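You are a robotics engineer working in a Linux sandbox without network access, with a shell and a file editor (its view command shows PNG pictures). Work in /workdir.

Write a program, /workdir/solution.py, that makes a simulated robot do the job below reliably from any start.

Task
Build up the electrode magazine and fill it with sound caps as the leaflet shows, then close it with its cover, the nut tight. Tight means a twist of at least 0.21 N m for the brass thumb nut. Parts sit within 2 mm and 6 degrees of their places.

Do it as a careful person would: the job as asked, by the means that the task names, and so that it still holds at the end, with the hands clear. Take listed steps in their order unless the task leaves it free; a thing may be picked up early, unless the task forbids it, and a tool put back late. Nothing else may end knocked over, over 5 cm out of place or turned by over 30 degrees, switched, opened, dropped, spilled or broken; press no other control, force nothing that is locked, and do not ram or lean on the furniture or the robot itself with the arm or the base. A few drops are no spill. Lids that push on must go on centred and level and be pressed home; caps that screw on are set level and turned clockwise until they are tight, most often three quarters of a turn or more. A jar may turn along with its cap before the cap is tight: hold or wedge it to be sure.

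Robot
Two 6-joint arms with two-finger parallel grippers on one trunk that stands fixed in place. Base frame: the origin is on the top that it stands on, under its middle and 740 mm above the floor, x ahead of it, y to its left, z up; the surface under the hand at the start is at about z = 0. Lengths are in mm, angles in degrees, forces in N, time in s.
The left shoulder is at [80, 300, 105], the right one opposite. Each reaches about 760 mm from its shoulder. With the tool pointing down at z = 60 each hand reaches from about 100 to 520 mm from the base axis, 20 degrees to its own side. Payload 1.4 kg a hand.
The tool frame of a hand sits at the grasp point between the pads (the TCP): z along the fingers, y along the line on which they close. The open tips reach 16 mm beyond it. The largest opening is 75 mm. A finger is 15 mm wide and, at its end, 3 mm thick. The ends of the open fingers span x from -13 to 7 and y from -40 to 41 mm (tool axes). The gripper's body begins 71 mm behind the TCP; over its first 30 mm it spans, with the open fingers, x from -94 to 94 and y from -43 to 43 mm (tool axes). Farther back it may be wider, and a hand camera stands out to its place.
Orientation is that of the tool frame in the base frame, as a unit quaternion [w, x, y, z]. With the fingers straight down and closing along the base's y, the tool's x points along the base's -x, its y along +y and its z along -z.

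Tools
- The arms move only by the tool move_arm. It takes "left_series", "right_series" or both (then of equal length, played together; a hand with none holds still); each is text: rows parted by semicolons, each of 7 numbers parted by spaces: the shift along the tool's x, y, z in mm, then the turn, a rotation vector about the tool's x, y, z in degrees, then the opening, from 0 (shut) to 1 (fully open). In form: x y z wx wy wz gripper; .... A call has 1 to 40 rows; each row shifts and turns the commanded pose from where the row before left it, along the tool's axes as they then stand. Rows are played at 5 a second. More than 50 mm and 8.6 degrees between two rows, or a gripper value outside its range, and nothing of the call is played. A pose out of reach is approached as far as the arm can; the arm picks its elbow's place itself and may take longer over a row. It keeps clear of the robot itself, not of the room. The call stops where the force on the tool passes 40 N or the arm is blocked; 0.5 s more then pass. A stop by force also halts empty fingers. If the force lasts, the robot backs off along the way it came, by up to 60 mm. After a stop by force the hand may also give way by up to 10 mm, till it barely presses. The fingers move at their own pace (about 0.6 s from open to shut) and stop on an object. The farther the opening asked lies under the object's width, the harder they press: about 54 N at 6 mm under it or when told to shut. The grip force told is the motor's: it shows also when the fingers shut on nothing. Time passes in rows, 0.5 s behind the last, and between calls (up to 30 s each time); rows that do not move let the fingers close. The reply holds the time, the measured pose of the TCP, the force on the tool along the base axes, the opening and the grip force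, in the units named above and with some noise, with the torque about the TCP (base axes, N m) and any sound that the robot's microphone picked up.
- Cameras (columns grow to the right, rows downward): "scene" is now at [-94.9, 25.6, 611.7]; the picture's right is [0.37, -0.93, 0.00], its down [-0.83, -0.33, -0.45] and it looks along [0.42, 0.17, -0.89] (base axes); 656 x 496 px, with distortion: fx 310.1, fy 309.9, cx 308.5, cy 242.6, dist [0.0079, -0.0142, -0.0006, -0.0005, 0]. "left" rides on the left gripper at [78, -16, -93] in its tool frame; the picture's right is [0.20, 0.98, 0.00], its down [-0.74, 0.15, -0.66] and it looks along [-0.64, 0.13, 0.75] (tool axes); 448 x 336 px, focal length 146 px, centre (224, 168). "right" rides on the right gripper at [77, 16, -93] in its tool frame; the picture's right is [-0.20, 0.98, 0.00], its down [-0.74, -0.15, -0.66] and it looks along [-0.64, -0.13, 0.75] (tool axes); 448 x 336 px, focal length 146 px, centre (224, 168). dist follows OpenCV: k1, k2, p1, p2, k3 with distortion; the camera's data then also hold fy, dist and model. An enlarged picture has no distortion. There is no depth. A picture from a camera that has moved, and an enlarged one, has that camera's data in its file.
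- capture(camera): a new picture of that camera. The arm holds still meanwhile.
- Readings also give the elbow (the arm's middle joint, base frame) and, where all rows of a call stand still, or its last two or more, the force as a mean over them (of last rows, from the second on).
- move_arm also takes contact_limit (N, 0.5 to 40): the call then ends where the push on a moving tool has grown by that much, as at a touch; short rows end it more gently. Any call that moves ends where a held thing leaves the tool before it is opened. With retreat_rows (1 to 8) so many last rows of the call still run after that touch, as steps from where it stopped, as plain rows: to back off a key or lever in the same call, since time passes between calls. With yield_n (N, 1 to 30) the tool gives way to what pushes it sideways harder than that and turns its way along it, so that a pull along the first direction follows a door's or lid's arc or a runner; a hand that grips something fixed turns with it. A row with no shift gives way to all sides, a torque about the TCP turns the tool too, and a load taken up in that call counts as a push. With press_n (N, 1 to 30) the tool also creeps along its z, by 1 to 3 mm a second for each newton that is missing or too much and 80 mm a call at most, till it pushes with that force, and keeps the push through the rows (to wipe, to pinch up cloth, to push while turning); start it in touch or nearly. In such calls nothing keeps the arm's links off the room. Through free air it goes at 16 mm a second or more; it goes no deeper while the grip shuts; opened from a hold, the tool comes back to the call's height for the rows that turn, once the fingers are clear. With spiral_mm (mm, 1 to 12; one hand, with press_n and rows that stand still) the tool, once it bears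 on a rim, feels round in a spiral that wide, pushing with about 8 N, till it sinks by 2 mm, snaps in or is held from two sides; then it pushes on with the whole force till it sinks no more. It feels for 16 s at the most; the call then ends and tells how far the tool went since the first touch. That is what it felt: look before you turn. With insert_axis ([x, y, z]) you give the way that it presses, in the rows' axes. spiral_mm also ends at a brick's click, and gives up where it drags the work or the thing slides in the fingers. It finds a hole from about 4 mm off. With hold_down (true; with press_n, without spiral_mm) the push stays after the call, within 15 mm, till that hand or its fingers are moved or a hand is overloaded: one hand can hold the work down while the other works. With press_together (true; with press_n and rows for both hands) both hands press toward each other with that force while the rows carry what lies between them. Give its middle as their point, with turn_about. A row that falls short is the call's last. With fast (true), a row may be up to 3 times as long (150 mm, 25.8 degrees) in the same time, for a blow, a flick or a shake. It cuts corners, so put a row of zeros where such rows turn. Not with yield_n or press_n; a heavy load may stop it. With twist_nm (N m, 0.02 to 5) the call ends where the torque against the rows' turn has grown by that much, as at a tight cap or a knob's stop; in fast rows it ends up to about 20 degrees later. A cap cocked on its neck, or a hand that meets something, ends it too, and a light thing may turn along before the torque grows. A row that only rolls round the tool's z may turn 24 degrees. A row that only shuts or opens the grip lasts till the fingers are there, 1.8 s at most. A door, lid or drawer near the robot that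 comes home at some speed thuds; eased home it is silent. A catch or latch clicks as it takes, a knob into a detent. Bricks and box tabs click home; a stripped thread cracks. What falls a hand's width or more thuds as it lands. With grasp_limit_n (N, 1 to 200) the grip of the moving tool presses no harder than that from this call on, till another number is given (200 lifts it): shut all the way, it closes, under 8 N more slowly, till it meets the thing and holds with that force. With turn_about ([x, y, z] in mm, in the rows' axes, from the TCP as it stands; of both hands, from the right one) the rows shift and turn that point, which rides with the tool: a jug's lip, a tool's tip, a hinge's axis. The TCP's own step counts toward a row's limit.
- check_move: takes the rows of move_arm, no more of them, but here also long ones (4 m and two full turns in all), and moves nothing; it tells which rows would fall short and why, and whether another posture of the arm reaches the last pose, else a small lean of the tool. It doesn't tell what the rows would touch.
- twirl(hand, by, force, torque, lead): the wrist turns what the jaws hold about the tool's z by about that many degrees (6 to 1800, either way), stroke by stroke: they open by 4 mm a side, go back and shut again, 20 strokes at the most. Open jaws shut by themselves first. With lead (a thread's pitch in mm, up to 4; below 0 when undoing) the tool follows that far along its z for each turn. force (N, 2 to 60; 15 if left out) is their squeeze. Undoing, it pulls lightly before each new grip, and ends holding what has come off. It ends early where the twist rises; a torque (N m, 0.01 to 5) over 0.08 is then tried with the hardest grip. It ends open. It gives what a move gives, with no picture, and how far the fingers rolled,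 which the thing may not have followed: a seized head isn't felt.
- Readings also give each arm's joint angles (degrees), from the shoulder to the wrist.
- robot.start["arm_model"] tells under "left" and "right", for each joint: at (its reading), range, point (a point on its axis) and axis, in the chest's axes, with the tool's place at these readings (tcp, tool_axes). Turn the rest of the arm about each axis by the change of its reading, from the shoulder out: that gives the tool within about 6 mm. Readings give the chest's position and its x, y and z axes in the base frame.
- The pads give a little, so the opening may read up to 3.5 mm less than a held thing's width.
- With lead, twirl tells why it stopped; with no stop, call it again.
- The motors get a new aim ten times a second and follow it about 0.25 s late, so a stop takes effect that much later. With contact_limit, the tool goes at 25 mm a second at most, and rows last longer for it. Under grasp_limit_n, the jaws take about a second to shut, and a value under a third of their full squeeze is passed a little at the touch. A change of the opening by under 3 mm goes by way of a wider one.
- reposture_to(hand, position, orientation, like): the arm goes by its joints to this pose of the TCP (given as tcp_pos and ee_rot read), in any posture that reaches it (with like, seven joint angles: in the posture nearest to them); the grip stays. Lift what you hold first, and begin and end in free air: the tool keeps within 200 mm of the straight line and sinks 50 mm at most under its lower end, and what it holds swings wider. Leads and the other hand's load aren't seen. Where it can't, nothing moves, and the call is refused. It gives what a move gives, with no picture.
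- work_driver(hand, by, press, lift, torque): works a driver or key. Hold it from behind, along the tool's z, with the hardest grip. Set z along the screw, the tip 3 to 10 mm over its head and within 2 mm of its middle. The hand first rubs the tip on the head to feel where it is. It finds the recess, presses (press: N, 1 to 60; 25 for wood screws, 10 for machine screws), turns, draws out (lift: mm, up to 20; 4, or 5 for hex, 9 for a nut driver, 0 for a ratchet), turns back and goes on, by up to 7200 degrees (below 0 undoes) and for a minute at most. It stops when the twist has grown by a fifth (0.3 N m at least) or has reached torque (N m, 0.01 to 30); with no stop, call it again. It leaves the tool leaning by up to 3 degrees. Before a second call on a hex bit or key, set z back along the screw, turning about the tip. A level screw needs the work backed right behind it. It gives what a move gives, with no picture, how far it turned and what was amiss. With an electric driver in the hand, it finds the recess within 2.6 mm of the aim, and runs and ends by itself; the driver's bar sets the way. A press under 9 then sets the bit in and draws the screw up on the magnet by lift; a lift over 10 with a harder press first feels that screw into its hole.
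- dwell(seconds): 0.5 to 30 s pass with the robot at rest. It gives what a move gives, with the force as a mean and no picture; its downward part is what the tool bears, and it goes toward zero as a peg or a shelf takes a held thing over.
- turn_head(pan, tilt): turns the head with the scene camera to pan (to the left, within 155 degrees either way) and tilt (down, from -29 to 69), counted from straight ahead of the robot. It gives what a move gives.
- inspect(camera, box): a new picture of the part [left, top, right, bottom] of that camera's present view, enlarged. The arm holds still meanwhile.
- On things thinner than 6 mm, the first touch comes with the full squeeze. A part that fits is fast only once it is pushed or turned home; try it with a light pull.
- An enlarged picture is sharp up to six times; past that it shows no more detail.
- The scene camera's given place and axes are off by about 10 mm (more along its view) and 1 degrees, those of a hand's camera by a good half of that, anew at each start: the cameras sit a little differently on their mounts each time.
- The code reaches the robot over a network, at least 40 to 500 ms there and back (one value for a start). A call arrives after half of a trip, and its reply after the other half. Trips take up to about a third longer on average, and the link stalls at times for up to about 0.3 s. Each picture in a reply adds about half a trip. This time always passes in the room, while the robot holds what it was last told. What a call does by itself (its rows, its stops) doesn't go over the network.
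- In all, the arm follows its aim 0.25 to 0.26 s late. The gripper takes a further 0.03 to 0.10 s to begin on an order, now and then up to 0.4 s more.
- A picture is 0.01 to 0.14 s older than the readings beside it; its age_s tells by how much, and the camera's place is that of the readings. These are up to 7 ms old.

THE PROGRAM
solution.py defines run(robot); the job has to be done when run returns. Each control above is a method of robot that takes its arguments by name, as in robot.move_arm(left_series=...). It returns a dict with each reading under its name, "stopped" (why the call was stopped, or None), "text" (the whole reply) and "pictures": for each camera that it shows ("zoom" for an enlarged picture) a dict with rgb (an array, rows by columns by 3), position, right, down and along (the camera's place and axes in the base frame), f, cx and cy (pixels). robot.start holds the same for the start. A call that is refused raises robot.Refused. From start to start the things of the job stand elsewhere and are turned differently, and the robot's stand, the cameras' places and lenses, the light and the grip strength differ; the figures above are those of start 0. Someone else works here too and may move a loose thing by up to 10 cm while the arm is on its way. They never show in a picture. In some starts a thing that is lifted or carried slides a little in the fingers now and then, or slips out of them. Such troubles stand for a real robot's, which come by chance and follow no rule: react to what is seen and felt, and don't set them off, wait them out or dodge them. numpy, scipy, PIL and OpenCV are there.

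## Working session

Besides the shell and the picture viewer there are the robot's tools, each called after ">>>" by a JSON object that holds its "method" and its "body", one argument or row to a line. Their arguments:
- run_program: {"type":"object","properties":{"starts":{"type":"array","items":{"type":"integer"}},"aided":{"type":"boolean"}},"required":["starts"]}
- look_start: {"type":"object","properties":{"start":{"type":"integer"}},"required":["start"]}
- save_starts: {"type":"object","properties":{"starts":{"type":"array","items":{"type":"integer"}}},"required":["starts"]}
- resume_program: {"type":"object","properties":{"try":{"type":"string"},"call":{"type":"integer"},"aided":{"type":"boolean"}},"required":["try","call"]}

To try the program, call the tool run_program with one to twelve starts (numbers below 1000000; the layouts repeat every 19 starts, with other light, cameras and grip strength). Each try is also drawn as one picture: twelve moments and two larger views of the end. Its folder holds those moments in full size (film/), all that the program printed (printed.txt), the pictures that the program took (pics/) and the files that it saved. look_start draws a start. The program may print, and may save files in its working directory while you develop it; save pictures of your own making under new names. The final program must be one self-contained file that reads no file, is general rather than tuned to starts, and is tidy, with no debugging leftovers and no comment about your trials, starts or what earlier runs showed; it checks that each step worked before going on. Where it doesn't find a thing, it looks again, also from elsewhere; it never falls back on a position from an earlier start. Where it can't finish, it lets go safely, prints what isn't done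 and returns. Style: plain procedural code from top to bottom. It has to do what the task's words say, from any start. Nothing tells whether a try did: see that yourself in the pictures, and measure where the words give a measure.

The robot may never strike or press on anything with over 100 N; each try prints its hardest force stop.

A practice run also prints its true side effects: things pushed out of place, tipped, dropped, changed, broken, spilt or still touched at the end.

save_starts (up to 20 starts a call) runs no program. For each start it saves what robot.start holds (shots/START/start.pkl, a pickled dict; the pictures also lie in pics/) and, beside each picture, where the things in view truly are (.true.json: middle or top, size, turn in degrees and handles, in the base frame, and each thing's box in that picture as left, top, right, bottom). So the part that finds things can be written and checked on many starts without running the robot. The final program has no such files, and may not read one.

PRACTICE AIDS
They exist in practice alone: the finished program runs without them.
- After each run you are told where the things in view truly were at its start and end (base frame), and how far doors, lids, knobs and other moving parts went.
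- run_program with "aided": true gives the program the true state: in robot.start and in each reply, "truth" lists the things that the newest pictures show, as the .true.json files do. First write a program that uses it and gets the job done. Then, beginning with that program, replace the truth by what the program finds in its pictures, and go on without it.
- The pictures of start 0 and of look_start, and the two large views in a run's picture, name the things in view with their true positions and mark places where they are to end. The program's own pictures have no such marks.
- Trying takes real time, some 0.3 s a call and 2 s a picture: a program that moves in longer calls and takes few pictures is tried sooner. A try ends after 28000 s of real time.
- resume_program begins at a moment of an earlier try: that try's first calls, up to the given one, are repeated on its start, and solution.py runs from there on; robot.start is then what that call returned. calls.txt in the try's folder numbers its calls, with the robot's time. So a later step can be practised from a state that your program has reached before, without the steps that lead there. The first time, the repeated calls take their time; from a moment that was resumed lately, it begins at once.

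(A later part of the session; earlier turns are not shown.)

```bash
cd /workdir && cat src/p1_geometry.py src/p2_shapes.py src/p3_vision.py
```

```text
"""Build up, fill and close the electrode magazine.

The arms' readings are some millimetres and degrees off, so every part and every seat is measured
with the hand cameras: outline models are fitted to the edges in enlarged pictures, and a Kalman
filter learns the errors of the arms and cameras from those fits. Lengths are in mm, angles in
radians, poses are 4 x 4 matrices, and a part's frame lies in its foot with z along its axis.
"""
from types import SimpleNamespace

import cv2
import numpy as np
from scipy import ndimage
from scipy.spatial.transform import Rotation

DEG = np.pi / 180
UP = np.array([0.0, 0.0, 1.0])

# ---------------------------------------------------------------------------------------------
# Poses and arm kinematics
# ---------------------------------------------------------------------------------------------

SIDE = {"left": 1.0, "right": -1.0}
OTHER = {"left": "right", "right": "left"}
SHOULDER = {hand: np.array([60.0, 300.0 * side, 105.0]) for hand, side in SIDE.items()}
LINKS = np.array([[0, 0, 0], [20, 0, 0], [0, 0, 264], [-60, 0, 245], [0, 0, 74], [0, 0, 35.3]])
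JOINT_AXES = (2, 1, 1, 1, 0, 2)
FLANGE_TO_TCP = np.array([44.0, 0.0, 131.0])
JOINT_RANGE = DEG * np.array([[-147, -87, 3, -87, -87, -117], [147, 117, 174, 87, 87, 117]])
LINK_MASSES = ((1, (0, 0, 132), 1.47), (2, (-50, 0, 120), 0.98), (3, (-20, 0, 60), 0.47),
               (4, (0, 0, 30), 0.4), (5, (0, 0, 50), 0.7))


def shift(x=0.0, y=0.0, z=0.0):
    pose = np.eye(4)
    pose[:3, 3] = x, y, z
    return pose


def turn(axis, angle):
    """Pose, or array of poses, turned about the x (0), y (1) or z (2) axis."""
    pose = np.zeros(np.shape(angle) + (4, 4))
    i, j = (axis + 1) % 3, (axis + 2) % 3
    pose[..., axis, axis] = pose[..., 3, 3] = 1
    pose[..., i, i] = pose[..., j, j] = np.cos(angle)
    pose[..., j, i] = np.sin(angle)
    pose[..., i, j] = -pose[..., j, i]
    return pose


def nudge(step):
    """Pose, or array of poses, from a shift followed by a rotation vector."""
    step = np.asarray(step, float)
    pose = np.zeros(step.shape[:-1] + (4, 4))
    pose[..., :3, :3] = Rotation.from_rotvec(step[..., 3:]).as_matrix()
    pose[..., :3, 3] = step[..., :3]
    pose[..., 3, 3] = 1
    return pose


def step_between(start, end):
    """The step for which start @ nudge(step) is end."""
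    pose = np.linalg.inv(start) @ end
    return np.concatenate([pose[..., :3, 3], Rotation.from_matrix(pose[..., :3, :3]).as_rotvec()], -1)


def place(pose, points):
    """Points given in the frame of a pose, or of each of many poses, seen from outside."""
    return np.asarray(points, float) @ np.swapaxes(pose[..., :3, :3], -1, -2) + pose[..., None, :3, 3]


def length(vectors):
    return np.linalg.norm(vectors, axis=-1)


def heading(vector):
    return np.arctan2(vector[..., 1], vector[..., 0])


def lean(pose):
    return np.arccos(np.clip(pose[..., 2, 2], -1, 1))


def link_frames(hand, q):
    """The frames of the six joints and of the tool, for one or many sets of joint angles."""
    pose, frames = shift(*SHOULDER[hand]), []
    for index, axis in enumerate(JOINT_AXES):
        pose = pose @ shift(*LINKS[index]) @ turn(axis, q[..., index])
        frames.append(pose)
    return frames + [pose @ shift(*FLANGE_TO_TCP)]


def forward(hand, q):
    return link_frames(hand, q)[-1]


def inverse(hand, pose):
    """Joint angles for one or many tool poses; NaN where the arm is too short."""
    wrist = pose[..., :3, 3] - pose[..., :3, :3] @ (FLANGE_TO_TCP + LINKS[5]) - SHOULDER[hand]
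    swing = heading(wrist)
    rest = turn(2, -swing) @ pose
    pitch = np.arctan2(rest[..., 0, 2], rest[..., 2, 2]) % (2 * np.pi)
    out = length(wrist[..., :2]) - LINKS[1, 0] - LINKS[4, 2] * np.sin(pitch)
    high = wrist[..., 2] - LINKS[4, 2] * np.cos(pitch)
    upper, fore = LINKS[2, 2], length(LINKS[3])
    cosine = (out ** 2 + high ** 2 - upper ** 2 - fore ** 2) / (2 * upper * fore)
    bend = np.arccos(np.where(np.abs(cosine) < 1, cosine, np.nan))
    shoulder = np.arctan2(out, high) - np.arctan2(fore * np.sin(bend), upper + fore * np.cos(bend))
    elbow = bend + np.arctan2(-LINKS[3, 0], LINKS[3, 2])
    return np.stack([swing, shoulder, elbow, pitch - shoulder - elbow,
                     -np.arcsin(np.clip(rest[..., 1, 2], -1, 1)),
                     np.arctan2(rest[..., 1, 0], rest[..., 1, 1])], -1)


def joint_room(q):
    """How far the joints are from their stops and from a straight elbow; below 0 is out of reach."""
    room = np.minimum(q - JOINT_RANGE[0], JOINT_RANGE[1] - q)
    room[..., 2] = np.minimum(room[..., 2], q[..., 2] - 22 * DEG)
    return np.nan_to_num(room.min(-1), nan=-1.0)


def gravity_torques(hand, q, masses=LINK_MASSES):
    frames = link_frames(hand, q)
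    torques = np.zeros(6)
    for link, centre, mass in masses:
        weight_at = place(frames[link], [centre])[0]
        for joint in range(link + 1):
            arm, axis = weight_at - frames[joint][:3, 3], frames[joint][:3, JOINT_AXES[joint]]
            torques[joint] += 9.81e-3 * mass * (arm[0] * axis[1] - arm[1] * axis[0])
    return torques


def tool_turn(yaw, tilt, roll=0.0):
    """Fingers down, swung out by tilt toward the heading yaw, then rolled about their own line."""
    return turn(2, yaw) @ turn(1, np.pi - np.asarray(tilt)) @ turn(2, roll)


def read_joints(reply, hand):
    """Joint angles of a reply, sharpened by the more finely told place of the tool."""
    q = DEG * np.array(reply[hand + "_joint angles"])[[0, 1, 3, 4, 5, 6]] - [0, 0, 0, 0, np.pi / 2, 0]
    q[[0, 4, 5]] *= -SIDE[hand]
    frames = link_frames(hand, q)
    tcp = frames[-1][:3, 3]
    levers = np.array([np.cross(frame[:3, axis], tcp - frame[:3, 3])
                       for frame, axis in zip(frames, JOINT_AXES)]).T
    miss = np.array(reply[hand + "_tcp_pos"]) - tcp
    return q + levers.T @ np.linalg.solve(levers @ levers.T + 80 ** 2 * np.eye(3), miss)


# ---------------------------------------------------------------------------------------------
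# The parts and their outlines. An outline is an array of rows: a point, the direction of the
# edge there, and +1 or -1 if the picture is brighter to its left or right (0 if either may be).
# ---------------------------------------------------------------------------------------------

DOME = [(1.4 + 6.6 * np.cos(angle), 15.4 + 6.6 * np.sin(angle)) for angle in DEG * np.arange(0, 90, 14)]
PROFILES = {
    "copper": [(7.4, 0), (8, 0.6)] + DOME,
    "silver": [(7.4, 0), (8, 0.6), (8, 16), (2.6, 23)],
    "red": [(7.4, 0), (8, 0.6), (8, 12), (9.5, 13), (9.5, 21), (8.5, 22)],
    "burnt": [(8, 0), (8, 14), (9, 15), (9, 19)],
    "nut": [(8.5, 0), (9, 0.5), (9, 6), (15.3, 6), (15.8, 6.5), (15.8, 17.5), (15.3, 18)],
}
RING_KINDS = ("red", "copper", "copper", "silver", "copper", "silver", "silver", "copper", "copper",
              "silver", "copper")
RING_ANGLES = np.arange(11) * 2 * np.pi / 11
RING_CENTRES = np.stack([58 * np.cos(RING_ANGLES), 58 * np.sin(RING_ANGLES), np.full(11, 8.0)], 1)
PLATE_CORNERS = np.array([[-88.0, -95, 0], [88, -95, 0], [88, 95, 0], [-88, 95, 0]])
LABEL = np.array([[78.15, -55.25, 8], [87.3, -55.25, 8], [87.3, 55.25, 8], [78.15, 55.25, 8]])
DISH_FLOOR, DISH_RIM, SPINDLE_TOP = 24.0, 30.5, 76.5
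SPINDLE = [(6, DISH_FLOOR), (6, 62), (4, 65), (4, 75.5), (3.2, SPINDLE_TOP)]
PIN = [(3.8, DISH_FLOOR), (3.8, 34), (2.85, 35.4)]


def circle(radius, centre, count, bright=0):
    """Level circle; bright is +1 if its inside is the brighter side."""
    angles = (np.arange(count) + 0.5) * 2 * np.pi / count
    out = np.stack([np.cos(angles), np.sin(angles), np.zeros(count)], 1)
    return np.column_stack([centre + radius * out, np.cross(UP, out), np.full(count, bright)])


def segment(start, end, count, bright=0):
    start, end = np.asarray(start, float), np.asarray(end, float)
    points = start + (np.arange(count)[:, None] + 0.5) / count * (end - start)
    return np.column_stack([points, np.tile([*(end - start) / length(end - start), bright], (count, 1))])


def turned_outline(profile, eye, centre=(0.0, 0.0, 0.0), spacing=1.2):
    """Silhouette of a turned body, given by (radius, height) pairs, as seen from eye."""
    eye = eye - centre
    corners = np.array([(0, profile[0][1]), *profile, (0, profile[-1][1])], float)
    slopes = np.diff(corners, axis=0)
    offsets = slopes[:, 1] * corners[:-1, 0] + slopes[:, 0] * (eye[2] - corners[:-1, 1])
    rows = []
    for index, (radius, height) in enumerate(corners[1:-1]):
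        rim = circle(radius, height * UP, max(12, int(2 * np.pi * radius / spacing)))
        facing = np.outer(rim[:, :2] @ eye[:2] / radius, slopes[index:index + 2, 1]) > offsets[index:index + 2]
        if slopes[index, 0] * slopes[index + 1, 1] > slopes[index, 1] * slopes[index + 1, 0]:
            rows.append(rim[facing[:, 0] != facing[:, 1]])
    for low, high, slope, offset in zip(corners, corners[1:], slopes, offsets):
        span = slope[1] * length(eye[:2])
        if abs(offset) < span and length(slope) > 1.6:
            for angle in heading(eye) + np.arccos(offset / span) * np.array([-1, 1]):
                ends = [(r * np.cos(angle), r * np.sin(angle), z) for r, z in (low, high)]
                rows.append(segment(*ends, max(1, int(length(slope) / spacing))))
    rows = np.vstack(rows)
    for radius, height in profile:
        rows = rows[~behind_disc(rows, eye, radius - 0.3, height)]
    rows[:, :3] += centre
    return rows


def behind_disc(rows, eye, radius, height, centre=(0.0, 0.0)):
    """Which points a level disc hides from eye."""
    share = (height - rows[:, 2]) / (eye[2] - rows[:, 2] + 1e-9)
    crossing = rows[:, :2] + share[:, None] * (eye[:2] - rows[:, :2])
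    return (share > 1e-6) & (share < 1) & (length(crossing - centre) < radius)


def behind_post(rows, eye, radius, bottom, top, centre=(0.0, 0.0)):
    return np.any([behind_disc(rows, eye, radius, height, centre) for height in np.linspace(bottom, top, 6)], 0)


def housing_outline(eye, empty=True):
    rows = [circle(7, np.array([u, v, 8.8]), 14, 1) for u in (-73.25, 73.25) for v in (-80.25, 80.25)]
    core = PLATE_CORNERS - 1.3 * np.sign(PLATE_CORNERS)
    for start, end in zip(core, np.roll(core, -1, 0)):
        side = (start + end) / 2
        lift = UP * (1.3 if (eye - side) @ side > 0 else 6.2)
        bulge = np.cross(eye - side - lift, end - start)
        lift = lift + 1.3 * bulge / length(bulge) * np.sign(bulge @ side)
        rows.append(segment(start + lift, end + lift, 26, -1)[1:-1])
    rows += [segment(LABEL[i], LABEL[(i + 1) % 4], count, 1) for i, count in enumerate((3, 12, 3, 12))]
    rows = np.vstack(rows)
    rim = circle(77, DISH_RIM * UP, 70, 1)
    rows = [rows[~behind_post(rows, eye, 77.5, 9, DISH_RIM)], rim[rim[:, :2] @ eye[:2] < 77 ** 2]]
    if empty:
        rows += [turned_outline(SPINDLE, eye, spacing=3), turned_outline(PIN, eye, np.array([32.1, 0, 0]), 2)]
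    return np.vstack(rows)


def carrier_outline(eye):
    rings = np.vstack([circle(radius, centre, 14, bright) for centre in RING_CENTRES
                       for radius, bright in ((12.8, 1), (9.7, -1))])
    return rings[~behind_post(rings, eye, 19, 9, 25)]


def cover_outline(eye):
    rim = np.vstack([circle(74, 0, 90), circle(74, 3 * UP, 90)])
    rim = rim[(rim[:, :2] @ eye[:2] > 74 ** 2) == (rim[:, 2] == 0)]
    return np.vstack([rim[~behind_post(rim, eye, 17, 3, 16)], circle(6.5, 16 * UP, 30, -1), circle(15.6, 16 * UP, 30)])


def outline_of(kind, eye):
    if kind not in PROFILES:
        return {"housing": housing_outline, "carrier": carrier_outline, "cover": cover_outline}[kind](eye)
    rows = [turned_outline(PROFILES[kind], eye)]
    if eye[2] < -0.2 * length(eye):
        base = circle(7.7, 0, 40)
        rows.append(base[base[:, :2] @ eye[:2] > 0.3 * 7.7 * length(eye[:2])])
    if kind == "nut":
        rows.append(circle(4.2, 18 * UP, 16, -1))
    if kind == "silver" and eye[2] > 0.6 * length(eye):
        rows.append(circle(2.6, 23 * UP, 28))
    return np.vstack(rows)


def finger_points(points, opening, side):
    """Points of one finger, given with y counted from its pad, in the tool's frame."""
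    return (np.array(points, float) + [0, opening / 2, 0]) * [1, side, 1]


def open_fingers_outline(opening):
    chain = [(-46.7, 2.2, -30), (-16.2, 0, 2.4), (-3.7, 0, 16), (7, 0, 16), (7, 2.9, 16), (6.8, 7.7, -11),
             (6.7, 22, -45)]
    return np.vstack([segment(*finger_points(chain[i:i + 2], opening, side), count)
                      for side in (-1, 1) for i, count in enumerate((6, 8, 5, 4, 14, 8))])


FINGER_HULLS = (
    [(7, 0, 16), (7, 3, 16), (-4, 0, 16), (-4, 3, 16), (7, 0, -11), (7, 8, -11), (-29, 0, -11), (-29, 8, -11)],
    [(7, 0, -11), (7, 8, -11), (-29, 0, -11), (-29, 8, -11), (7, 2, -60), (7, 28, -60), (-88, 2, -60), (-88, 28, -60)])
BODY_HULL = [(x, y, z) for x in (-94, 2) for y in (-58, 58) for z in (-62, -110)]


# ---------------------------------------------------------------------------------------------
# Fitting outlines to pictures. Poses here are those of a thing in the camera's frame.
# ---------------------------------------------------------------------------------------------

def make_view(picture, camera):
    """A picture with its lens, its told pose and a field of its edges' directions."""
    axes = np.stack([picture["right"], picture["down"], picture["along"]], 1)
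    told = shift(*picture["position"])
    told[:3, :3] = Rotation.from_matrix(axes).as_matrix()
    image = cv2.GaussianBlur(np.asarray(picture["rgb"], np.float32), (0, 0), 0.9)
    across, down = (cv2.Sobel(image, -1, *order, scale=1 / 8) for order in ((1, 0), (0, 1)))
    xx, yy, xy = (cv2.GaussianBlur((a * b).sum(2), (0, 0), 0.8)
                  for a, b in ((across, across), (down, down), (across, down)))
    grain = float(np.percentile(xx + yy, 35))
    field = np.dstack([xx - yy, 2 * xy]) / (cv2.dilate(xx + yy, np.ones((3, 3))) + 6 * grain + 4)[..., None]
    return SimpleNamespace(camera=camera, told=told, image=image, field=field, grain=np.sqrt(grain),
                           focal=picture["f"], centre=np.array([picture["cx"], picture["cy"]]),
                           clear=np.ones(image.shape[:2], np.uint8), blurred={})


def pixels(view, points):
    return view.centre + view.focal * points[..., :2] / np.maximum(points[..., 2:], 1.0)


def sample(image, spots):
    """Values of an image at pixel positions of any shape; 0 outside of it."""
    flat = spots.reshape(-1, 2).astype(np.float32)
    padded = np.pad(flat, ((0, -len(flat) % 1000), (0, 0))).reshape(-1, 1000, 2)
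    values = cv2.remap(image, padded, None, cv2.INTER_LINEAR).reshape((-1,) + image.shape[2:])
    return values[:len(flat)].reshape(spots.shape[:-1] + image.shape[2:])


def hide(view, points, margin=3):
    """Rule out the part of the picture that the hull of these points covers."""
    hull = cv2.convexHull(np.clip(pixels(view, points), -9000, 9000).astype(np.int32))
    cv2.fillConvexPoly(view.clear, hull, 0)
    cv2.polylines(view.clear, [hull], True, 0, 2 * margin)
    view.blurred = {}


def projected(view, rows, pose):
    """Pixel positions of outline rows and the unit normals that point to their left."""
    spots = pixels(view, place(pose, rows[:, :3]))
    ahead = pixels(view, place(pose, rows[:, :3] + 0.1 * rows[:, 3:6])) - spots
    return spots, ahead[..., ::-1] * [1, -1] / (length(ahead)[..., None] + 1e-9)


def visible_rows(view, outline, pose):
    rows = outline(np.linalg.inv(pose)[:3, 3])
    spots, _ = projected(view, rows, pose)
    inside = np.all((spots > 4) & (spots < np.array(view.clear.shape[::-1]) - 5), 1)
    return rows[inside & (sample(view.clear, spots) > 0)]


def doubled(normals):
    """Unit vectors with their angles doubled, which makes opposite directions alike."""
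    return np.stack([normals[..., 0] ** 2 - normals[..., 1] ** 2, 2 * normals[..., 0] * normals[..., 1]], -1)


def edge_support(view, field, rows, pose):
    """How well the picture's edges run along each row of an outline, up to 1, for one or many poses."""
    spots, normals = projected(view, rows, pose)
    return (sample(field, spots) * doubled(normals)).sum(-1)


def nearest_edges(view, spots, normals, bright, reach):
    """Offset along each normal to the best edge within reach, and that edge's steepness."""
    offsets = np.arange(-reach - 1, reach + 1.01, 0.5)
    line = spots[:, None] + offsets[:, None] * normals[:, None]
    along = normals[:, None, ::-1] * [1.5, -1.5]
    colours = sum(sample(view.image, line + side * along) for side in (-1, 0, 1)) / 3
    rise = colours[:, 2:] - colours[:, :-2]
    peak = colours.max(2)
    steep = np.where(bright[:, None] == 0, length(rise), bright[:, None] * (peak[:, 2:] - peak[:, :-2]))
    offsets = offsets[1:-1]
    crest = (steep[:, 1:-1] >= steep[:, :-2]) & (steep[:, 1:-1] > steep[:, 2:])
    worth = np.minimum(steep, 8 * view.grain + 0.3 * steep) / (1 + 2 * (offsets / reach) ** 2)
    best = np.argmax(worth[:, 1:-1] * crest, 1) + 1
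    before, top, after = (steep[np.arange(len(spots)), best + k] for k in (-1, 0, 1))
    fine = 0.25 * (before - after) / np.minimum(before - 2 * top + after, -1e-6)
    return offsets[best] + np.clip(fine, -0.5, 0.5), top * crest.any(1)


def refine(view, outline, pose, prior, spread, reach):
    """Pull an outline onto the nearby edges, held by a prior pose with the covariance spread."""
    stiffness = np.linalg.inv(spread)
    for reach in np.maximum(reach * np.array([1, 0.7, 0.45, 0.25, 0]), 2.0):
        rows = visible_rows(view, outline, pose)
        if len(rows) < 10:
            return None
        spots, normals = projected(view, rows, pose)
        offsets, steep = nearest_edges(view, spots, normals, rows[:, 6], reach)
        edges = spots + offsets[:, None] * normals
        trust = np.clip(steep / (3 * view.grain + 1) - 0.5, 0, 1) * min(1.0, 40 / len(rows))
        for _ in range(3):
            points = place(pose, rows[:, :3])
            misses = ((edges - pixels(view, points)) * normals).sum(1)
            scale = view.focal / points[:, 2]
            pull = scale[:, None] * np.column_stack([normals, -(normals * points[:, :2]).sum(1) / points[:, 2]])
            pull = pull @ pose[:3, :3]
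            slopes = np.hstack([pull, np.cross(rows[:, :3], pull)])
            noise = 0.3 ** 2 + (0.12 * scale) ** 2
            weights = trust / noise / (1 + misses ** 2 / (noise + (0.2 * reach) ** 2)) ** 2
            firmness = stiffness + slopes.T @ (weights[:, None] * slopes)
            pose = pose @ nudge(np.linalg.solve(firmness, slopes.T @ (weights * misses)
                                                - stiffness @ step_between(prior, pose)))
    step = step_between(prior, pose)
    support = edge_support(view, view.field, rows, pose) * (steep > 0) / (1 + (misses ** 2 / (noise + 0.9)) ** 2)
    return SimpleNamespace(pose=pose, prior=prior, spread=np.linalg.inv(firmness), count=len(rows),
                           support=support.mean(), surprise=step @ stiffness @ step)


def search(view, outline, priors, tries=3000, keep=3):
    """The best fits of an outline near any of the priors: each a pose, its covariance and a bonus."""
    random = np.random.default_rng(0)
    starts = []
    for prior, spread, bonus in priors:
        rows = visible_rows(view, outline, prior)
        if len(rows) < 10:
            continue
        rows = rows[np.linspace(0, len(rows) - 1, min(len(rows), 70)).astype(int)]
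        root = np.linalg.cholesky(spread)
        steps = np.vstack([np.zeros(6), random.normal(0, 1.3, (tries, 6))])
        scatter = pixels(view, place(prior @ nudge(steps[:50] @ root.T), rows[:, :3])).std(0).mean()
        for share in (1, 0.15):
            blur = int(np.clip(scatter * np.sqrt(share * 25 / tries), 1, 8))
            if blur not in view.blurred:
                view.blurred[blur] = cv2.GaussianBlur(view.field * view.clear[..., None], (0, 0), blur)
            poses = prior @ nudge(steps @ root.T)
            scores = edge_support(view, view.blurred[blur], rows, poses).mean(1) * np.exp(-0.008 * (steps ** 2).sum(1))
            best = np.argsort(-scores)
            if share == 1:
                steps = np.repeat(steps[best[:tries // 100]], 50, 0)
                steps[np.arange(len(steps)) % 50 > 0] += random.normal(0, 0.2, (len(steps) // 50 * 49, 6))
        taken = []
        for index in best[:200]:
            spots = pixels(view, place(poses[index], rows[:, :3]))
            if len(taken) < keep and all(length(spots - other).mean() > 4 * blur + 2 for other in taken):
                taken.append(spots)
                starts.append((scores[index] * blur ** 0.7 + bonus, bonus, poses[index], prior, spread, 3.0 * blur + 2))
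    fits = []
    for _, bonus, *start in sorted(starts, key=lambda start: -start[0])[:2 * keep]:
        fit = refine(view, outline, *start)
        if fit:
            fit.worth = fit.support + bonus - 0.004 * fit.surprise
            fits.append(fit)
    return sorted(fits, key=lambda fit: -fit.worth)
```

```bash
cd /workdir && cat src/p4_filter.py src/p5_motion.py src/p6_room.py
```

```text
# ---------------------------------------------------------------------------------------------
# What is truly where: a Kalman filter over the errors of arms and cameras and the fixed places
# ---------------------------------------------------------------------------------------------

MOUNT = {"left": nudge([77.4, -16, -93.5, *DEG * np.array([-34.35, -27.94, 74.68])]),
         "right": nudge([77.4, 16, -93.5, *DEG * np.array([-29.5, -36.22, 96.82])])}
BACKLASH = DEG * np.array([0.12, 0.06, 0.02, 0.07, 0.11, 0.08])
POSE_UNITS = np.array([1, 1, 1, DEG, DEG, DEG])
ARM_ERRORS = {"base": POSE_UNITS * [15, 15, 10, 0.9, 0.9, 2], "zero": DEG * np.array([0.1, 1.8, 1.8, 3, 2, 1.8]),
              "sag": DEG * np.array([0.01, 0.06, 0.1, 0.3, 0.4, 0.01]),
              "wobble": DEG * np.array([0.08, 0.08, 0.1, 0.15, 0.12, 0.12]),
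              "mount": POSE_UNITS * [3.5, 3.5, 3.5, 0.5, 0.5, 0.5]}
ERRORS = {"scene": POSE_UNITS * [8, 8, 14, 1, 1, 1], "head": POSE_UNITS * [0.7, 0.7, 0.7, 0.1, 0.1, 0.1],
          "view": POSE_UNITS * [0.1, 0.1, 0.1, 0.04, 0.04, 0.04], "housing": np.ones(6), "carrier": np.ones(6),
          **{(hand, name): sigmas for hand in SIDE for name, sigmas in ARM_ERRORS.items()}}
SLOT = {name: slice(6 * index, 6 * index + 6) for index, name in enumerate(ERRORS)}


def forget(job, name, kept=0.0, spread=None):
    """Let one block of the filter fade back toward not being known."""
    slot = SLOT[name]
    job.errors[slot] *= kept
    job.doubt[slot] *= kept
    job.doubt[:, slot] *= kept
    job.doubt[slot, slot] += (1 - kept ** 2) * (np.diag(ERRORS[name] ** 2) if spread is None else spread)


def anchor(job, name):
    """Take a fixed thing's present pose as exact, so that all else is learnt relative to it."""
    slot = SLOT[name]
    job.doubt -= job.doubt[:, slot] @ np.linalg.solve(job.doubt[slot, slot] + 1e-10 * np.eye(6), job.doubt[slot])


def base_error(hand, errors):
    return shift(*SHOULDER[hand]) @ nudge(errors[SLOT[hand, "base"]]) @ shift(*-SHOULDER[hand])


def joint_errors(hand, errors, torques, play):
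    return (errors[SLOT[hand, "zero"]] + errors[SLOT[hand, "sag"]] * torques + errors[SLOT[hand, "wobble"]]
            - BACKLASH * play)


def true_tool(hand, errors, q, torques, play):
    return base_error(hand, errors) @ forward(hand, q + joint_errors(hand, errors, torques, play))


def tool_pose(job, hand):
    arm = job.arms[hand]
    return true_tool(hand, job.errors, arm.q, gravity_torques(hand, arm.q), arm.play)


def rough_joints(job, hand, poses):
    """Joint readings for one or many true tool poses, good to a few millimetres."""
    q = inverse(hand, np.linalg.inv(base_error(hand, job.errors)) @ poses)
    return q - joint_errors(hand, job.errors, np.array([0, 9, 5.5, 0.7, 0, 0]), 0)


def exact_joints(job, hand, pose):
    """Joint readings at which the tool truly has this pose, coming from where the arm is."""
    arm = job.arms[hand]
    q = inverse(hand, np.linalg.inv(base_error(hand, job.errors)) @ pose)
    q = q - joint_errors(hand, job.errors, gravity_torques(hand, q), 0)
    return q + BACKLASH * np.clip((q - arm.q + BACKLASH * arm.play) / 1e-3, -1, 1)


def camera_mount(job, hand):
    return MOUNT[hand] @ nudge(job.errors[SLOT[hand, "mount"]])


def camera_pose(view, errors):
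    if view.camera == "scene":
        pose = view.told @ nudge(errors[SLOT["scene"]] + errors[SLOT["head"]])
    else:
        pose = (true_tool(view.camera, errors, view.q, view.torques, view.play) @ MOUNT[view.camera]
                @ nudge(errors[SLOT[view.camera, "mount"]]))
    return pose @ nudge(errors[SLOT["view"]])


def camera_slopes(job, view):
    """How the camera's pose changes with each error of the filter."""
    names = ["scene", "head"] if view.camera == "scene" else [(view.camera, name) for name in ARM_ERRORS]
    pose = camera_pose(view, job.errors)
    slopes = np.zeros((6, len(job.errors)))
    for name in names + ["view"]:
        for index in range(SLOT[name].start, SLOT[name].stop):
            errors = job.errors.copy()
            errors[index] += 1e-5
            slopes[:, index] = step_between(pose, camera_pose(view, errors)) / 1e-5
    return slopes


def adjoint(pose):
    """Turns a small step in the frame of pose into the same step in the frame outside."""
    rotation = pose[:3, :3]
    return np.block([[rotation, np.cross(pose[:3, 3], rotation.T).T], [np.zeros((3, 3)), rotation]])


def spread_about(pose, pivot, sigmas):
    """Covariance in the frame of pose, from sigmas in mm and degrees along the axes of pivot."""
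    change = adjoint(np.linalg.inv(pose) @ pivot)
    return change @ np.diag((POSE_UNITS * sigmas) ** 2) @ change.T


def correct(job, slopes, spread, fit):
    """Take a fit into the filter. Its prior had the covariance spread, with these slopes."""
    gain = job.doubt @ slopes.T @ np.linalg.inv(spread)
    job.errors += gain @ step_between(fit.prior, fit.pose)
    job.doubt -= gain @ (spread - fit.spread) @ gain.T
    job.doubt = (job.doubt + job.doubt.T) / 2
    for name in job.fixed:
        job.fixed[name] = job.fixed[name] @ nudge(job.errors[SLOT[name]])
        job.errors[SLOT[name]] = 0


def find(job, view, kind, guesses, least=0.5, accept=None, outline=None, tries=3000):
    """Find a thing near one of the guesses, each a true pose and its covariance, and learn from it.

    Returns the fit, with the thing's true pose as found, or None. A thing that the filter keeps
    itself is looked for at its kept pose, and has no guesses.
    """
    to_camera = np.linalg.inv(camera_pose(view, job.errors))
    through_camera = camera_slopes(job, view)
    options = []
    for pose, spread, *bonus in guesses or [(job.fixed[kind], np.diag(1e-4 * POSE_UNITS ** 2))]:
        slopes = -adjoint(np.linalg.inv(to_camera @ pose)) @ through_camera
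        if not guesses:
            slopes[:, SLOT[kind]] = np.eye(6)
        options.append((to_camera @ pose, slopes @ job.doubt @ slopes.T + spread, sum(bonus), slopes))
    outline = outline or (lambda eye: outline_of(kind, eye))
    for fit in search(view, outline, [option[:3] for option in options], tries):
        if fit.support >= least and fit.surprise < 40 and (accept is None or accept(fit)):
            _, spread, _, slopes = next(option for option in options if option[0] is fit.prior)
            correct(job, slopes, spread, fit)
            fit.found = camera_pose(view, job.errors) @ fit.pose
            return fit
    return None


def find_fingers(job, hand):
    """Learn how a hand's camera sits from the outline of its open fingers."""
    outline = open_fingers_outline(job.arms[hand].opening)
    view = snap(job, hand, place(tool_pose(job, hand), outline[:, :3]), 10)
    prior = np.linalg.inv(camera_mount(job, hand))
    slopes = np.zeros((6, len(job.errors)))
    slopes[:, SLOT[hand, "mount"]] = -adjoint(np.linalg.inv(prior))
    spread = slopes @ job.doubt @ slopes.T + np.diag((POSE_UNITS * [0.2, 0.2, 0.2, 0.4, 0.4, 0.4]) ** 2)
    fits = search(view, lambda eye: outline, [(prior, spread, 0)])
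    if not fits or fits[0].support < 0.6:
        return False
    correct(job, slopes, spread, fits[0])
    return True


def snap(job, camera, points, margin=6, most=6.0):
    """An enlarged picture that just holds these true points."""
    forget(job, "view")
    lens = job.lenses[camera]
    pose = (job.head @ nudge(job.errors[SLOT["scene"]]) if camera == "scene"
            else tool_pose(job, camera) @ camera_mount(job, camera))
    spots = np.clip(pixels(lens, place(np.linalg.inv(pose), points)), 0, lens.size)
    low, high = spots.min(0) - margin, spots.max(0) + margin
    half = lens.size * np.clip(((high - low) / lens.size).max(), 1 / most, 1) / 2
    middle = np.clip((low + high) / 2, half, lens.size - half)
    box = np.round([*middle - half, *middle + half]).astype(int).tolist()
    view = make_view(job.robot.inspect(camera=camera, box=box)["pictures"]["zoom"], camera)
    if camera != "scene":
        arm = job.arms[camera]
        q = inverse(camera, shift(*-arm.camera_bias) @ view.told @ np.linalg.inv(MOUNT[camera]))
        if np.abs(q - arm.q).max() < 3 * DEG:
            note_joints(arm, q)
        view.q, view.torques, view.play = arm.q, gravity_torques(camera, arm.q), arm.play
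    return view


def hide_gripper(job, view):
    to_camera = np.linalg.inv(camera_mount(job, view.camera))
    hide(view, place(to_camera, BODY_HULL))
    for hull in FINGER_HULLS:
        for side in (-1, 1):
            hide(view, place(to_camera, finger_points(hull, job.arms[view.camera].opening, side)))


# ---------------------------------------------------------------------------------------------
# Moving the soft arms. Friction makes each joint stop short of its command, so the commands
# lead the wanted angles by an amount that is learnt for each joint and direction.
# ---------------------------------------------------------------------------------------------

FULL_OPENING = 75.0
JOINT_LEVERS = np.array([400, 400, 350, 240, 170, 90])
JOINT_STIFFNESS = np.array([80, 80, 80, 10, 10, 10])
MASS = {"copper": 0.03, "silver": 0.03, "red": 0.01, "nut": 0.08, "cover": 0.07, "carrier": 0.19}


def note_joints(arm, q):
    arm.play = np.clip(arm.play + (q - arm.q) / BACKLASH, -1, 1)
    arm.q = q


def note(job, reply):
    """Keep the readings of a reply."""
    for hand, arm in job.arms.items():
        note_joints(arm, read_joints(reply, hand))
        arm.opening, arm.posture = reply[hand + "_opening"], reply[hand + "_joint angles"]
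        arm.twist = -forward(hand, arm.q)[:3, 2] @ reply[hand + "_torque"]
    return reply


def friction_lead(hand, arm, q, way):
    """How far the commands must lead the joints that move this way; 0 rests a joint."""
    torque = gravity_torques(hand, q)[1]
    band = np.array([0.33, 0.5 + 0.085 * abs(torque), 1.0, 1.3, 1.15, 0.7])
    usual = DEG * (way * band + [0, -0.025 * torque, -0.2, -0.05, 0, 0])
    if arm.part is not None:
        usual -= gravity_torques(hand, q, [(5, FLANGE_TO_TCP + [0, 0, 15], MASS[arm.part.kind])]) / JOINT_STIFFNESS
    return usual + ((1 + way) * arm.extra_lead[0] + (1 - way) * arm.extra_lead[1]) / 2


def resync(job, hand):
    """Put the robot's commanded pose back on the arm: stops move it, and it drifts over many rows."""
    arm = job.arms[hand]
    arm.command = np.clip(arm.q, *JOINT_RANGE)
    pose = forward(hand, arm.command)
    x, y, z, w = Rotation.from_matrix(pose[:3, :3]).as_quat().tolist()
    try:
        note(job, job.robot.reposture_to(hand=hand, position=pose[:3, 3].tolist(), orientation=[w, x, y, z],
                                         like=list(arm.posture)))
        arm.lost = False
    except job.robot.Refused:
        arm.command, arm.lost = arm.q, True


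def rows_along(hand, commands, grip, stride):
    """Rows of move_arm that lead through these joint commands, at most stride mm each."""
    dense = np.vstack([np.linspace(a, b, 12, endpoint=False) for a, b in zip(commands, commands[1:])] + [commands[-1]])
    poses = forward(hand, dense)
    steps = step_between(poses[:-1], poses[1:])
    sizes = np.maximum(length(steps[:, :3]) / stride, length(steps[:, 3:]) / (min(8, 0.8 * stride) * DEG))
    travel = np.append(0, np.cumsum(sizes + 1e-9))
    marks = np.linspace(0, travel[-1], int(np.ceil(travel[-1])) + 1)
    poses = forward(hand, np.column_stack([np.interp(marks, travel, joint) for joint in dense.T]))
    return [" ".join(f"{value:.4f}" for value in (*step / POSE_UNITS, grip))
            for step in step_between(poses[:-1], poses[1:])]


def commands_for(hand, arm, path):
    """Commands that lead an arm through joint readings, two for each, and the way that its joints last move."""
    commands, reached, way = [arm.command], arm.q, np.zeros(6)
    for q in path:
        q = np.where(np.abs(q - reached) * JOINT_LEVERS > 0.35, q, reached)
        way = np.where(q == reached, way, np.sign(q - reached))
        lead = friction_lead(hand, arm, q, way)
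        commands += [np.clip(reached + lead, *JOINT_RANGE), np.clip(q + lead, *JOINT_RANGE)]
        reached = q
    return commands, way


def follow(job, hand, path, opening=None, stride=45.0, rest=1, learn=False, **limits):
    """Move through a list of joint readings. Returns False if the robot stopped the move."""
    arm = job.arms[hand]
    if arm.lost:
        resync(job, hand)
    if opening is not None:
        arm.grip = float(np.clip(opening / FULL_OPENING, 0, 1))
    (commands, way), readings = commands_for(hand, arm, path), np.array([arm.q] + path)
    rows = rows_along(hand, commands[:2], arm.grip, 45.0) + rows_along(hand, commands[1:], arm.grip, stride) if path else []
    rows += [f"0 0 0 0 0 0 {arm.grip:.4f}"] * rest
    forget(job, (hand, "wobble"), 0.95 * np.exp(-(np.abs(np.diff(readings, axis=0)) * JOINT_LEVERS).max(1).sum() / 200))
    for first in range(0, len(rows), 40):
        reply = note(job, job.robot.move_arm(**{hand + "_series": ";".join(rows[first:first + 40])}, **limits))
        if reply["stopped"] or "out of reach" in reply["text"]:
            arm.lost = True
            return not reply["stopped"] and np.abs(readings[-1] - arm.q).max() < 2.5 * DEG
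    arm.command = commands[-1]
    arm.lost |= np.abs(arm.command - arm.q).max() > 8 * DEG
    if len(path) > 1:
        arm.play = np.where(way == 0, arm.play, way)
    if learn:
        short = np.clip(readings[-1] - arm.q, -0.6 * DEG, 0.6 * DEG)
        arm.extra_lead = np.clip(arm.extra_lead + 0.4 * short * [way > 0, way < 0], -0.9 * DEG, 0.9 * DEG)
    return True


def is_allowed(job, hand, path, opening=None):
    """Whether the robot would go through these joint readings without meeting itself."""
    arm = job.arms[hand]
    if arm.lost:
        resync(job, hand)
    commands, _ = commands_for(hand, arm, path)
    q = np.vstack([arm.command] + [np.linspace(a, b, 40 // len(path)) for a, b in zip(commands[1::2], commands[2::2])])
    steps = step_between(forward(hand, q[:-1]), forward(hand, q[1:])) / POSE_UNITS
    grip = arm.grip if opening is None else opening / FULL_OPENING
    rows = [" ".join(f"{value:.3f}" for value in (*step, grip)) for step in steps]
    return "fall short" not in job.robot.check_move(**{hand + "_series": ";".join(rows)})["text"]


def small_turns(job, hand, point, target):
    """Turns of the shoulder and two wrist joints that bring a point of the tool to a target."""
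    arm = job.arms[hand]
    torques, q, play = gravity_torques(hand, arm.q), arm.q.copy(), arm.play.copy()
    play[1] = 1
    for _ in range(3):
        trials = q + 1e-4 * np.vstack([np.zeros(6), np.eye(6)[[1, 3, 4]]])
        spots = place(true_tool(hand, job.errors, trials, torques, play), [point])[:, 0]
        slopes = (spots[1:] - spots[0]).T / 1e-4
        q[[1, 3, 4]] += np.linalg.solve(slopes.T @ slopes + 15 ** 2 * np.eye(3), slopes.T @ (target - spots[0]))
    return q - arm.q, length(slopes[:2].T)


def aim(job, hand, point, target, tolerance, tries=4):
    """Turn the wrist until lowering the shoulder alone would carry a point of the tool to a target.

    The wrist stops far more evenly than the heavy joints do, if it always comes from the same side.
    Returns the miss that there was before.
    """
    arm, before = job.arms[hand], None
    for _ in range(tries):
        turns, levers = small_turns(job, hand, point, target)
        misses = np.abs(turns[[3, 4]]) * levers[1:]
        before = before or length(misses)
        if not tolerance < length(misses) < 7:
            break
        moving = np.zeros(6)
        moving[[3, 4]] = misses > 0.6 * tolerance
        goal = arm.q + moving * (turns + BACKLASH * (1 - arm.play))
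        back = goal - 0.9 * DEG * moving
        if np.any(back < arm.q - 0.3 * DEG):
            follow(job, hand, [np.where(back < arm.q - 0.3 * DEG, np.minimum(back, arm.q - 0.8 * DEG), arm.q)], rest=0)
        if not follow(job, hand, [np.where(moving > 0, goal, arm.q)], rest=3, learn=True):
            break
    return before


def lower(job, hand, point, height, tolerance=1.0):
    """Bring a point of the tool down to a height by the shoulder alone; returns how far above it stays."""
    arm, extra = job.arms[hand], 0.0
    for attempt in range(4):
        spot = place(tool_pose(job, hand), [point])[0]
        if spot[2] < height + tolerance or attempt == 3:
            return spot[2] - height
        turn_by = (spot[2] - height + extra) / (length((spot - SHOULDER[hand])[:2]) - LINKS[1, 0])
        follow(job, hand, [arm.q + (turn_by + BACKLASH[1] * (1 - arm.play[1])) * np.eye(6)[1]], stride=5.0)
        extra += 1.0


def new_arm(start, hand):
    q = read_joints(start, hand)
    bias = start["pictures"][hand]["position"] - (forward(hand, q) @ MOUNT[hand])[:3, 3]
    return SimpleNamespace(q=q, command=q, lost=True, play=np.zeros(6), extra_lead=np.zeros((2, 6)), grip=1.0,
                           opening=start[hand + "_opening"], posture=start[hand + "_joint angles"], twist=0.0,
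                           camera_bias=bias, known=False, parked=False, part=None, seen=None, looks=0, taken_at=None)


def new_job(robot):
    pictures = robot.start["pictures"]
    lenses = {camera: SimpleNamespace(focal=picture["f"], centre=np.array([picture["cx"], picture["cy"]]),
                                      size=np.array(picture["rgb"].shape[1::-1], float))
              for camera, picture in pictures.items()}
    sigmas = np.concatenate(list(ERRORS.values()))
    return SimpleNamespace(robot=robot, lenses=lenses, arms={hand: new_arm(robot.start, hand) for hand in SIDE},
                           errors=np.zeros(len(sigmas)), doubt=np.diag(sigmas ** 2), fixed={},
                           pan=None, wides={}, ground=np.zeros(MAP_POINTS.shape[:2]), loose=[], seated=[],
                           failed_grasps=[], empty_spots=[], tight=False)


# ---------------------------------------------------------------------------------------------
# The room: a map of heights, and balls that stand for the arm
# ---------------------------------------------------------------------------------------------

MAP_STEP, MAP_CORNER = 2.0, np.array([-240.0, -800.0])
MAP_POINTS = np.dstack([*(np.mgrid[:580, :800] * MAP_STEP + MAP_CORNER[:, None, None]), np.zeros((580, 800))])
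TALL, TRAY_FLOOR, TRAY_RIM = 280.0, 4.0, 9.0
STEPS = {"copper": [(8, 22)], "silver": [(8, 22)], "red": [(9.5, 22)], "burnt": [(9, 22)], "nut": [(16, 18)],
         "cover": [(74, 3), (16, 16)], "carrier": [(71.5, 8), (18, 25)]}
FINGER_BALLS = np.array([(x, 2 * (z < -25) + radius, z, radius)
                         for z, radius, count in ((14.5, 1.5, 3), (10, 2, 4), (4, 2.6, 5), (-3, 3.2, 5), (-11, 4, 5),
                                                  (-21, 6, 5), (-34, 9, 4), (-50, 12, 4))
                         for x in np.linspace(-19 + 0.95 * z + 1.4 * radius, 7 - radius, count)])
BODY_BALLS = [(x, y, -86, 25) for x in (-72, -44, -16) for y in (-36, 0, 36)] + [(-44, 0, -135, 42), (20, 0, -120, 18),
                                                                                  (50, 0, -112, 14)]
FOLDED = DEG * np.array([0, -14, 102, 82, 0, 0])
PARKED = DEG * np.array([138, 24, 68, 76, 0, 0])


def cells(points):
    index = np.round((points[..., :2] - MAP_CORNER) / MAP_STEP).astype(int)
    return tuple(np.moveaxis(np.clip(index, 0, np.array(MAP_POINTS.shape[:2]) - 1), -1, 0))


def patch(points, radius=0.0):
    """Mask of the map's cells within a radius of the hull of some points."""
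    mask = np.zeros(MAP_POINTS.shape[:2], np.uint8)
    around = np.asarray(points, float)[:, None, :2] + circle(radius + 0.01, 0, 24)[:, :2]
    corners = (around.reshape(-1, 2) - MAP_CORNER)[:, ::-1] / MAP_STEP
    cv2.fillConvexPoly(mask, cv2.convexHull(np.round(8 * corners).astype(np.int32)), 1, shift=3)
    return mask > 0


def distance_to(mask):
    return MAP_STEP * np.minimum(cv2.distanceTransform((~mask).astype(np.uint8), cv2.DIST_L2, 5), 1e4)


def is_lying(pose):
    return lean(pose) > 40 * DEG


def middle(thing):
    return place(thing.pose, [STEPS[thing.kind][-1][1] / 2 * UP])[0]


def solids(job, without=None):
    """Everything known but the arms' links and the top's far side, as points, radius and height."""
    housing = job.fixed["housing"]
    shapes = [(place(housing, PLATE_CORNERS), 1, 13), ([housing[:3, 3]], 77, DISH_RIM),
              ([housing[:3, 3]], 6, SPINDLE_TOP), ([(0, 0)], 56, 22), ([(0, 0), (-45, 0)], 28, 700)]
    for shoulder in SHOULDER.values():
        shapes += [(shoulder + [(x, y, 0) for x in (-36, 36) for y in (-100, 100)], 4, 9), ([shoulder], 52, 150)]
    for thing in job.loose + job.seated:
        if thing is not without and is_lying(thing.pose):
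            shapes.append((place(thing.pose, [5 * UP, 16 * UP]), 9.5, 22))
        elif thing is not without:
            shapes += [([thing.pose[:3, 3]], radius, round(thing.pose[2, 3] + top)) for radius, top in STEPS[thing.kind]]
    return shapes


def map_room(job, without=None):
    """For each of a few heights, the distance on the map to anything that is as high."""
    heights = job.ground.copy()
    for points, radius, height in solids(job, without):
        mask = patch(points, radius)
        heights[mask] = np.maximum(heights[mask], height)
    job.room = {level: distance_to(heights >= level) for level in np.unique(heights) if level > 0}


def hand_balls(hand, opening):
    """Centres and radii of balls that cover the hand, in the tool's frame."""
    fingers = [np.column_stack([finger_points(FINGER_BALLS[:, :3], opening, side), FINGER_BALLS[:, 3]])
               for side in (-1, 1)]
    return np.vstack([*fingers, BODY_BALLS, [*MOUNT[hand][:3, 3] + [3, 0, -3], 16]])


def link_balls(hand, q):
    """Centres of balls of about 48 mm radius that cover the upper arm, the forearm and the wrist."""
    joints = np.stack([frame[..., :3, 3] for frame in link_frames(hand, q)[1:5]], -2)
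    shares = np.linspace(0, 3, 16)[:, None] - np.arange(4)
    return np.maximum(1 - np.abs(shares), 0) @ joints


def clearance(job, centres, radii, steep=0.0):
    """The least gap between each set of balls and the things in the room. Gaps above them count 1 + steep times."""
    where, gaps = cells(centres), []
    for level, distances in job.room.items():
        above = np.maximum(centres[..., 2] - level, 0)
        gaps.append(np.hypot(distances[where], above + steep * np.maximum(above - radii, 0)))
    return (np.min(gaps, 0) - radii).min(-1)


def own_gap(hand, q, balls):
    """About how far balls on the tool stay from the room that the robot keeps free round its arms and mast."""
    frames = link_frames(hand, q)
    centres = place(frames[-1], balls[:, :3])
    upper = place(np.linalg.inv(frames[1]), centres)
    gaps = [np.hypot(length(upper[..., :2]), np.maximum(np.abs(upper[..., 2] - 132) - 132, 0)) - 46,
            length(centres[..., :2] + centres[..., 2:] * [0.2, 0]) - 38]
    for shoulder, height in ((SHOULDER[hand], 55), (SHOULDER[OTHER[hand]], 200)):
        gaps.append(np.hypot(length((centres - shoulder)[..., :2]), np.maximum(centres[..., 2] - height, 0)) - 66)
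    return (np.min(gaps, 0) - balls[:, 3]).min(-1)


def ground_gap(job, centres, radii):
    return (centres[..., 2] - radii - job.floor[cells(centres)]).min(-1)
```

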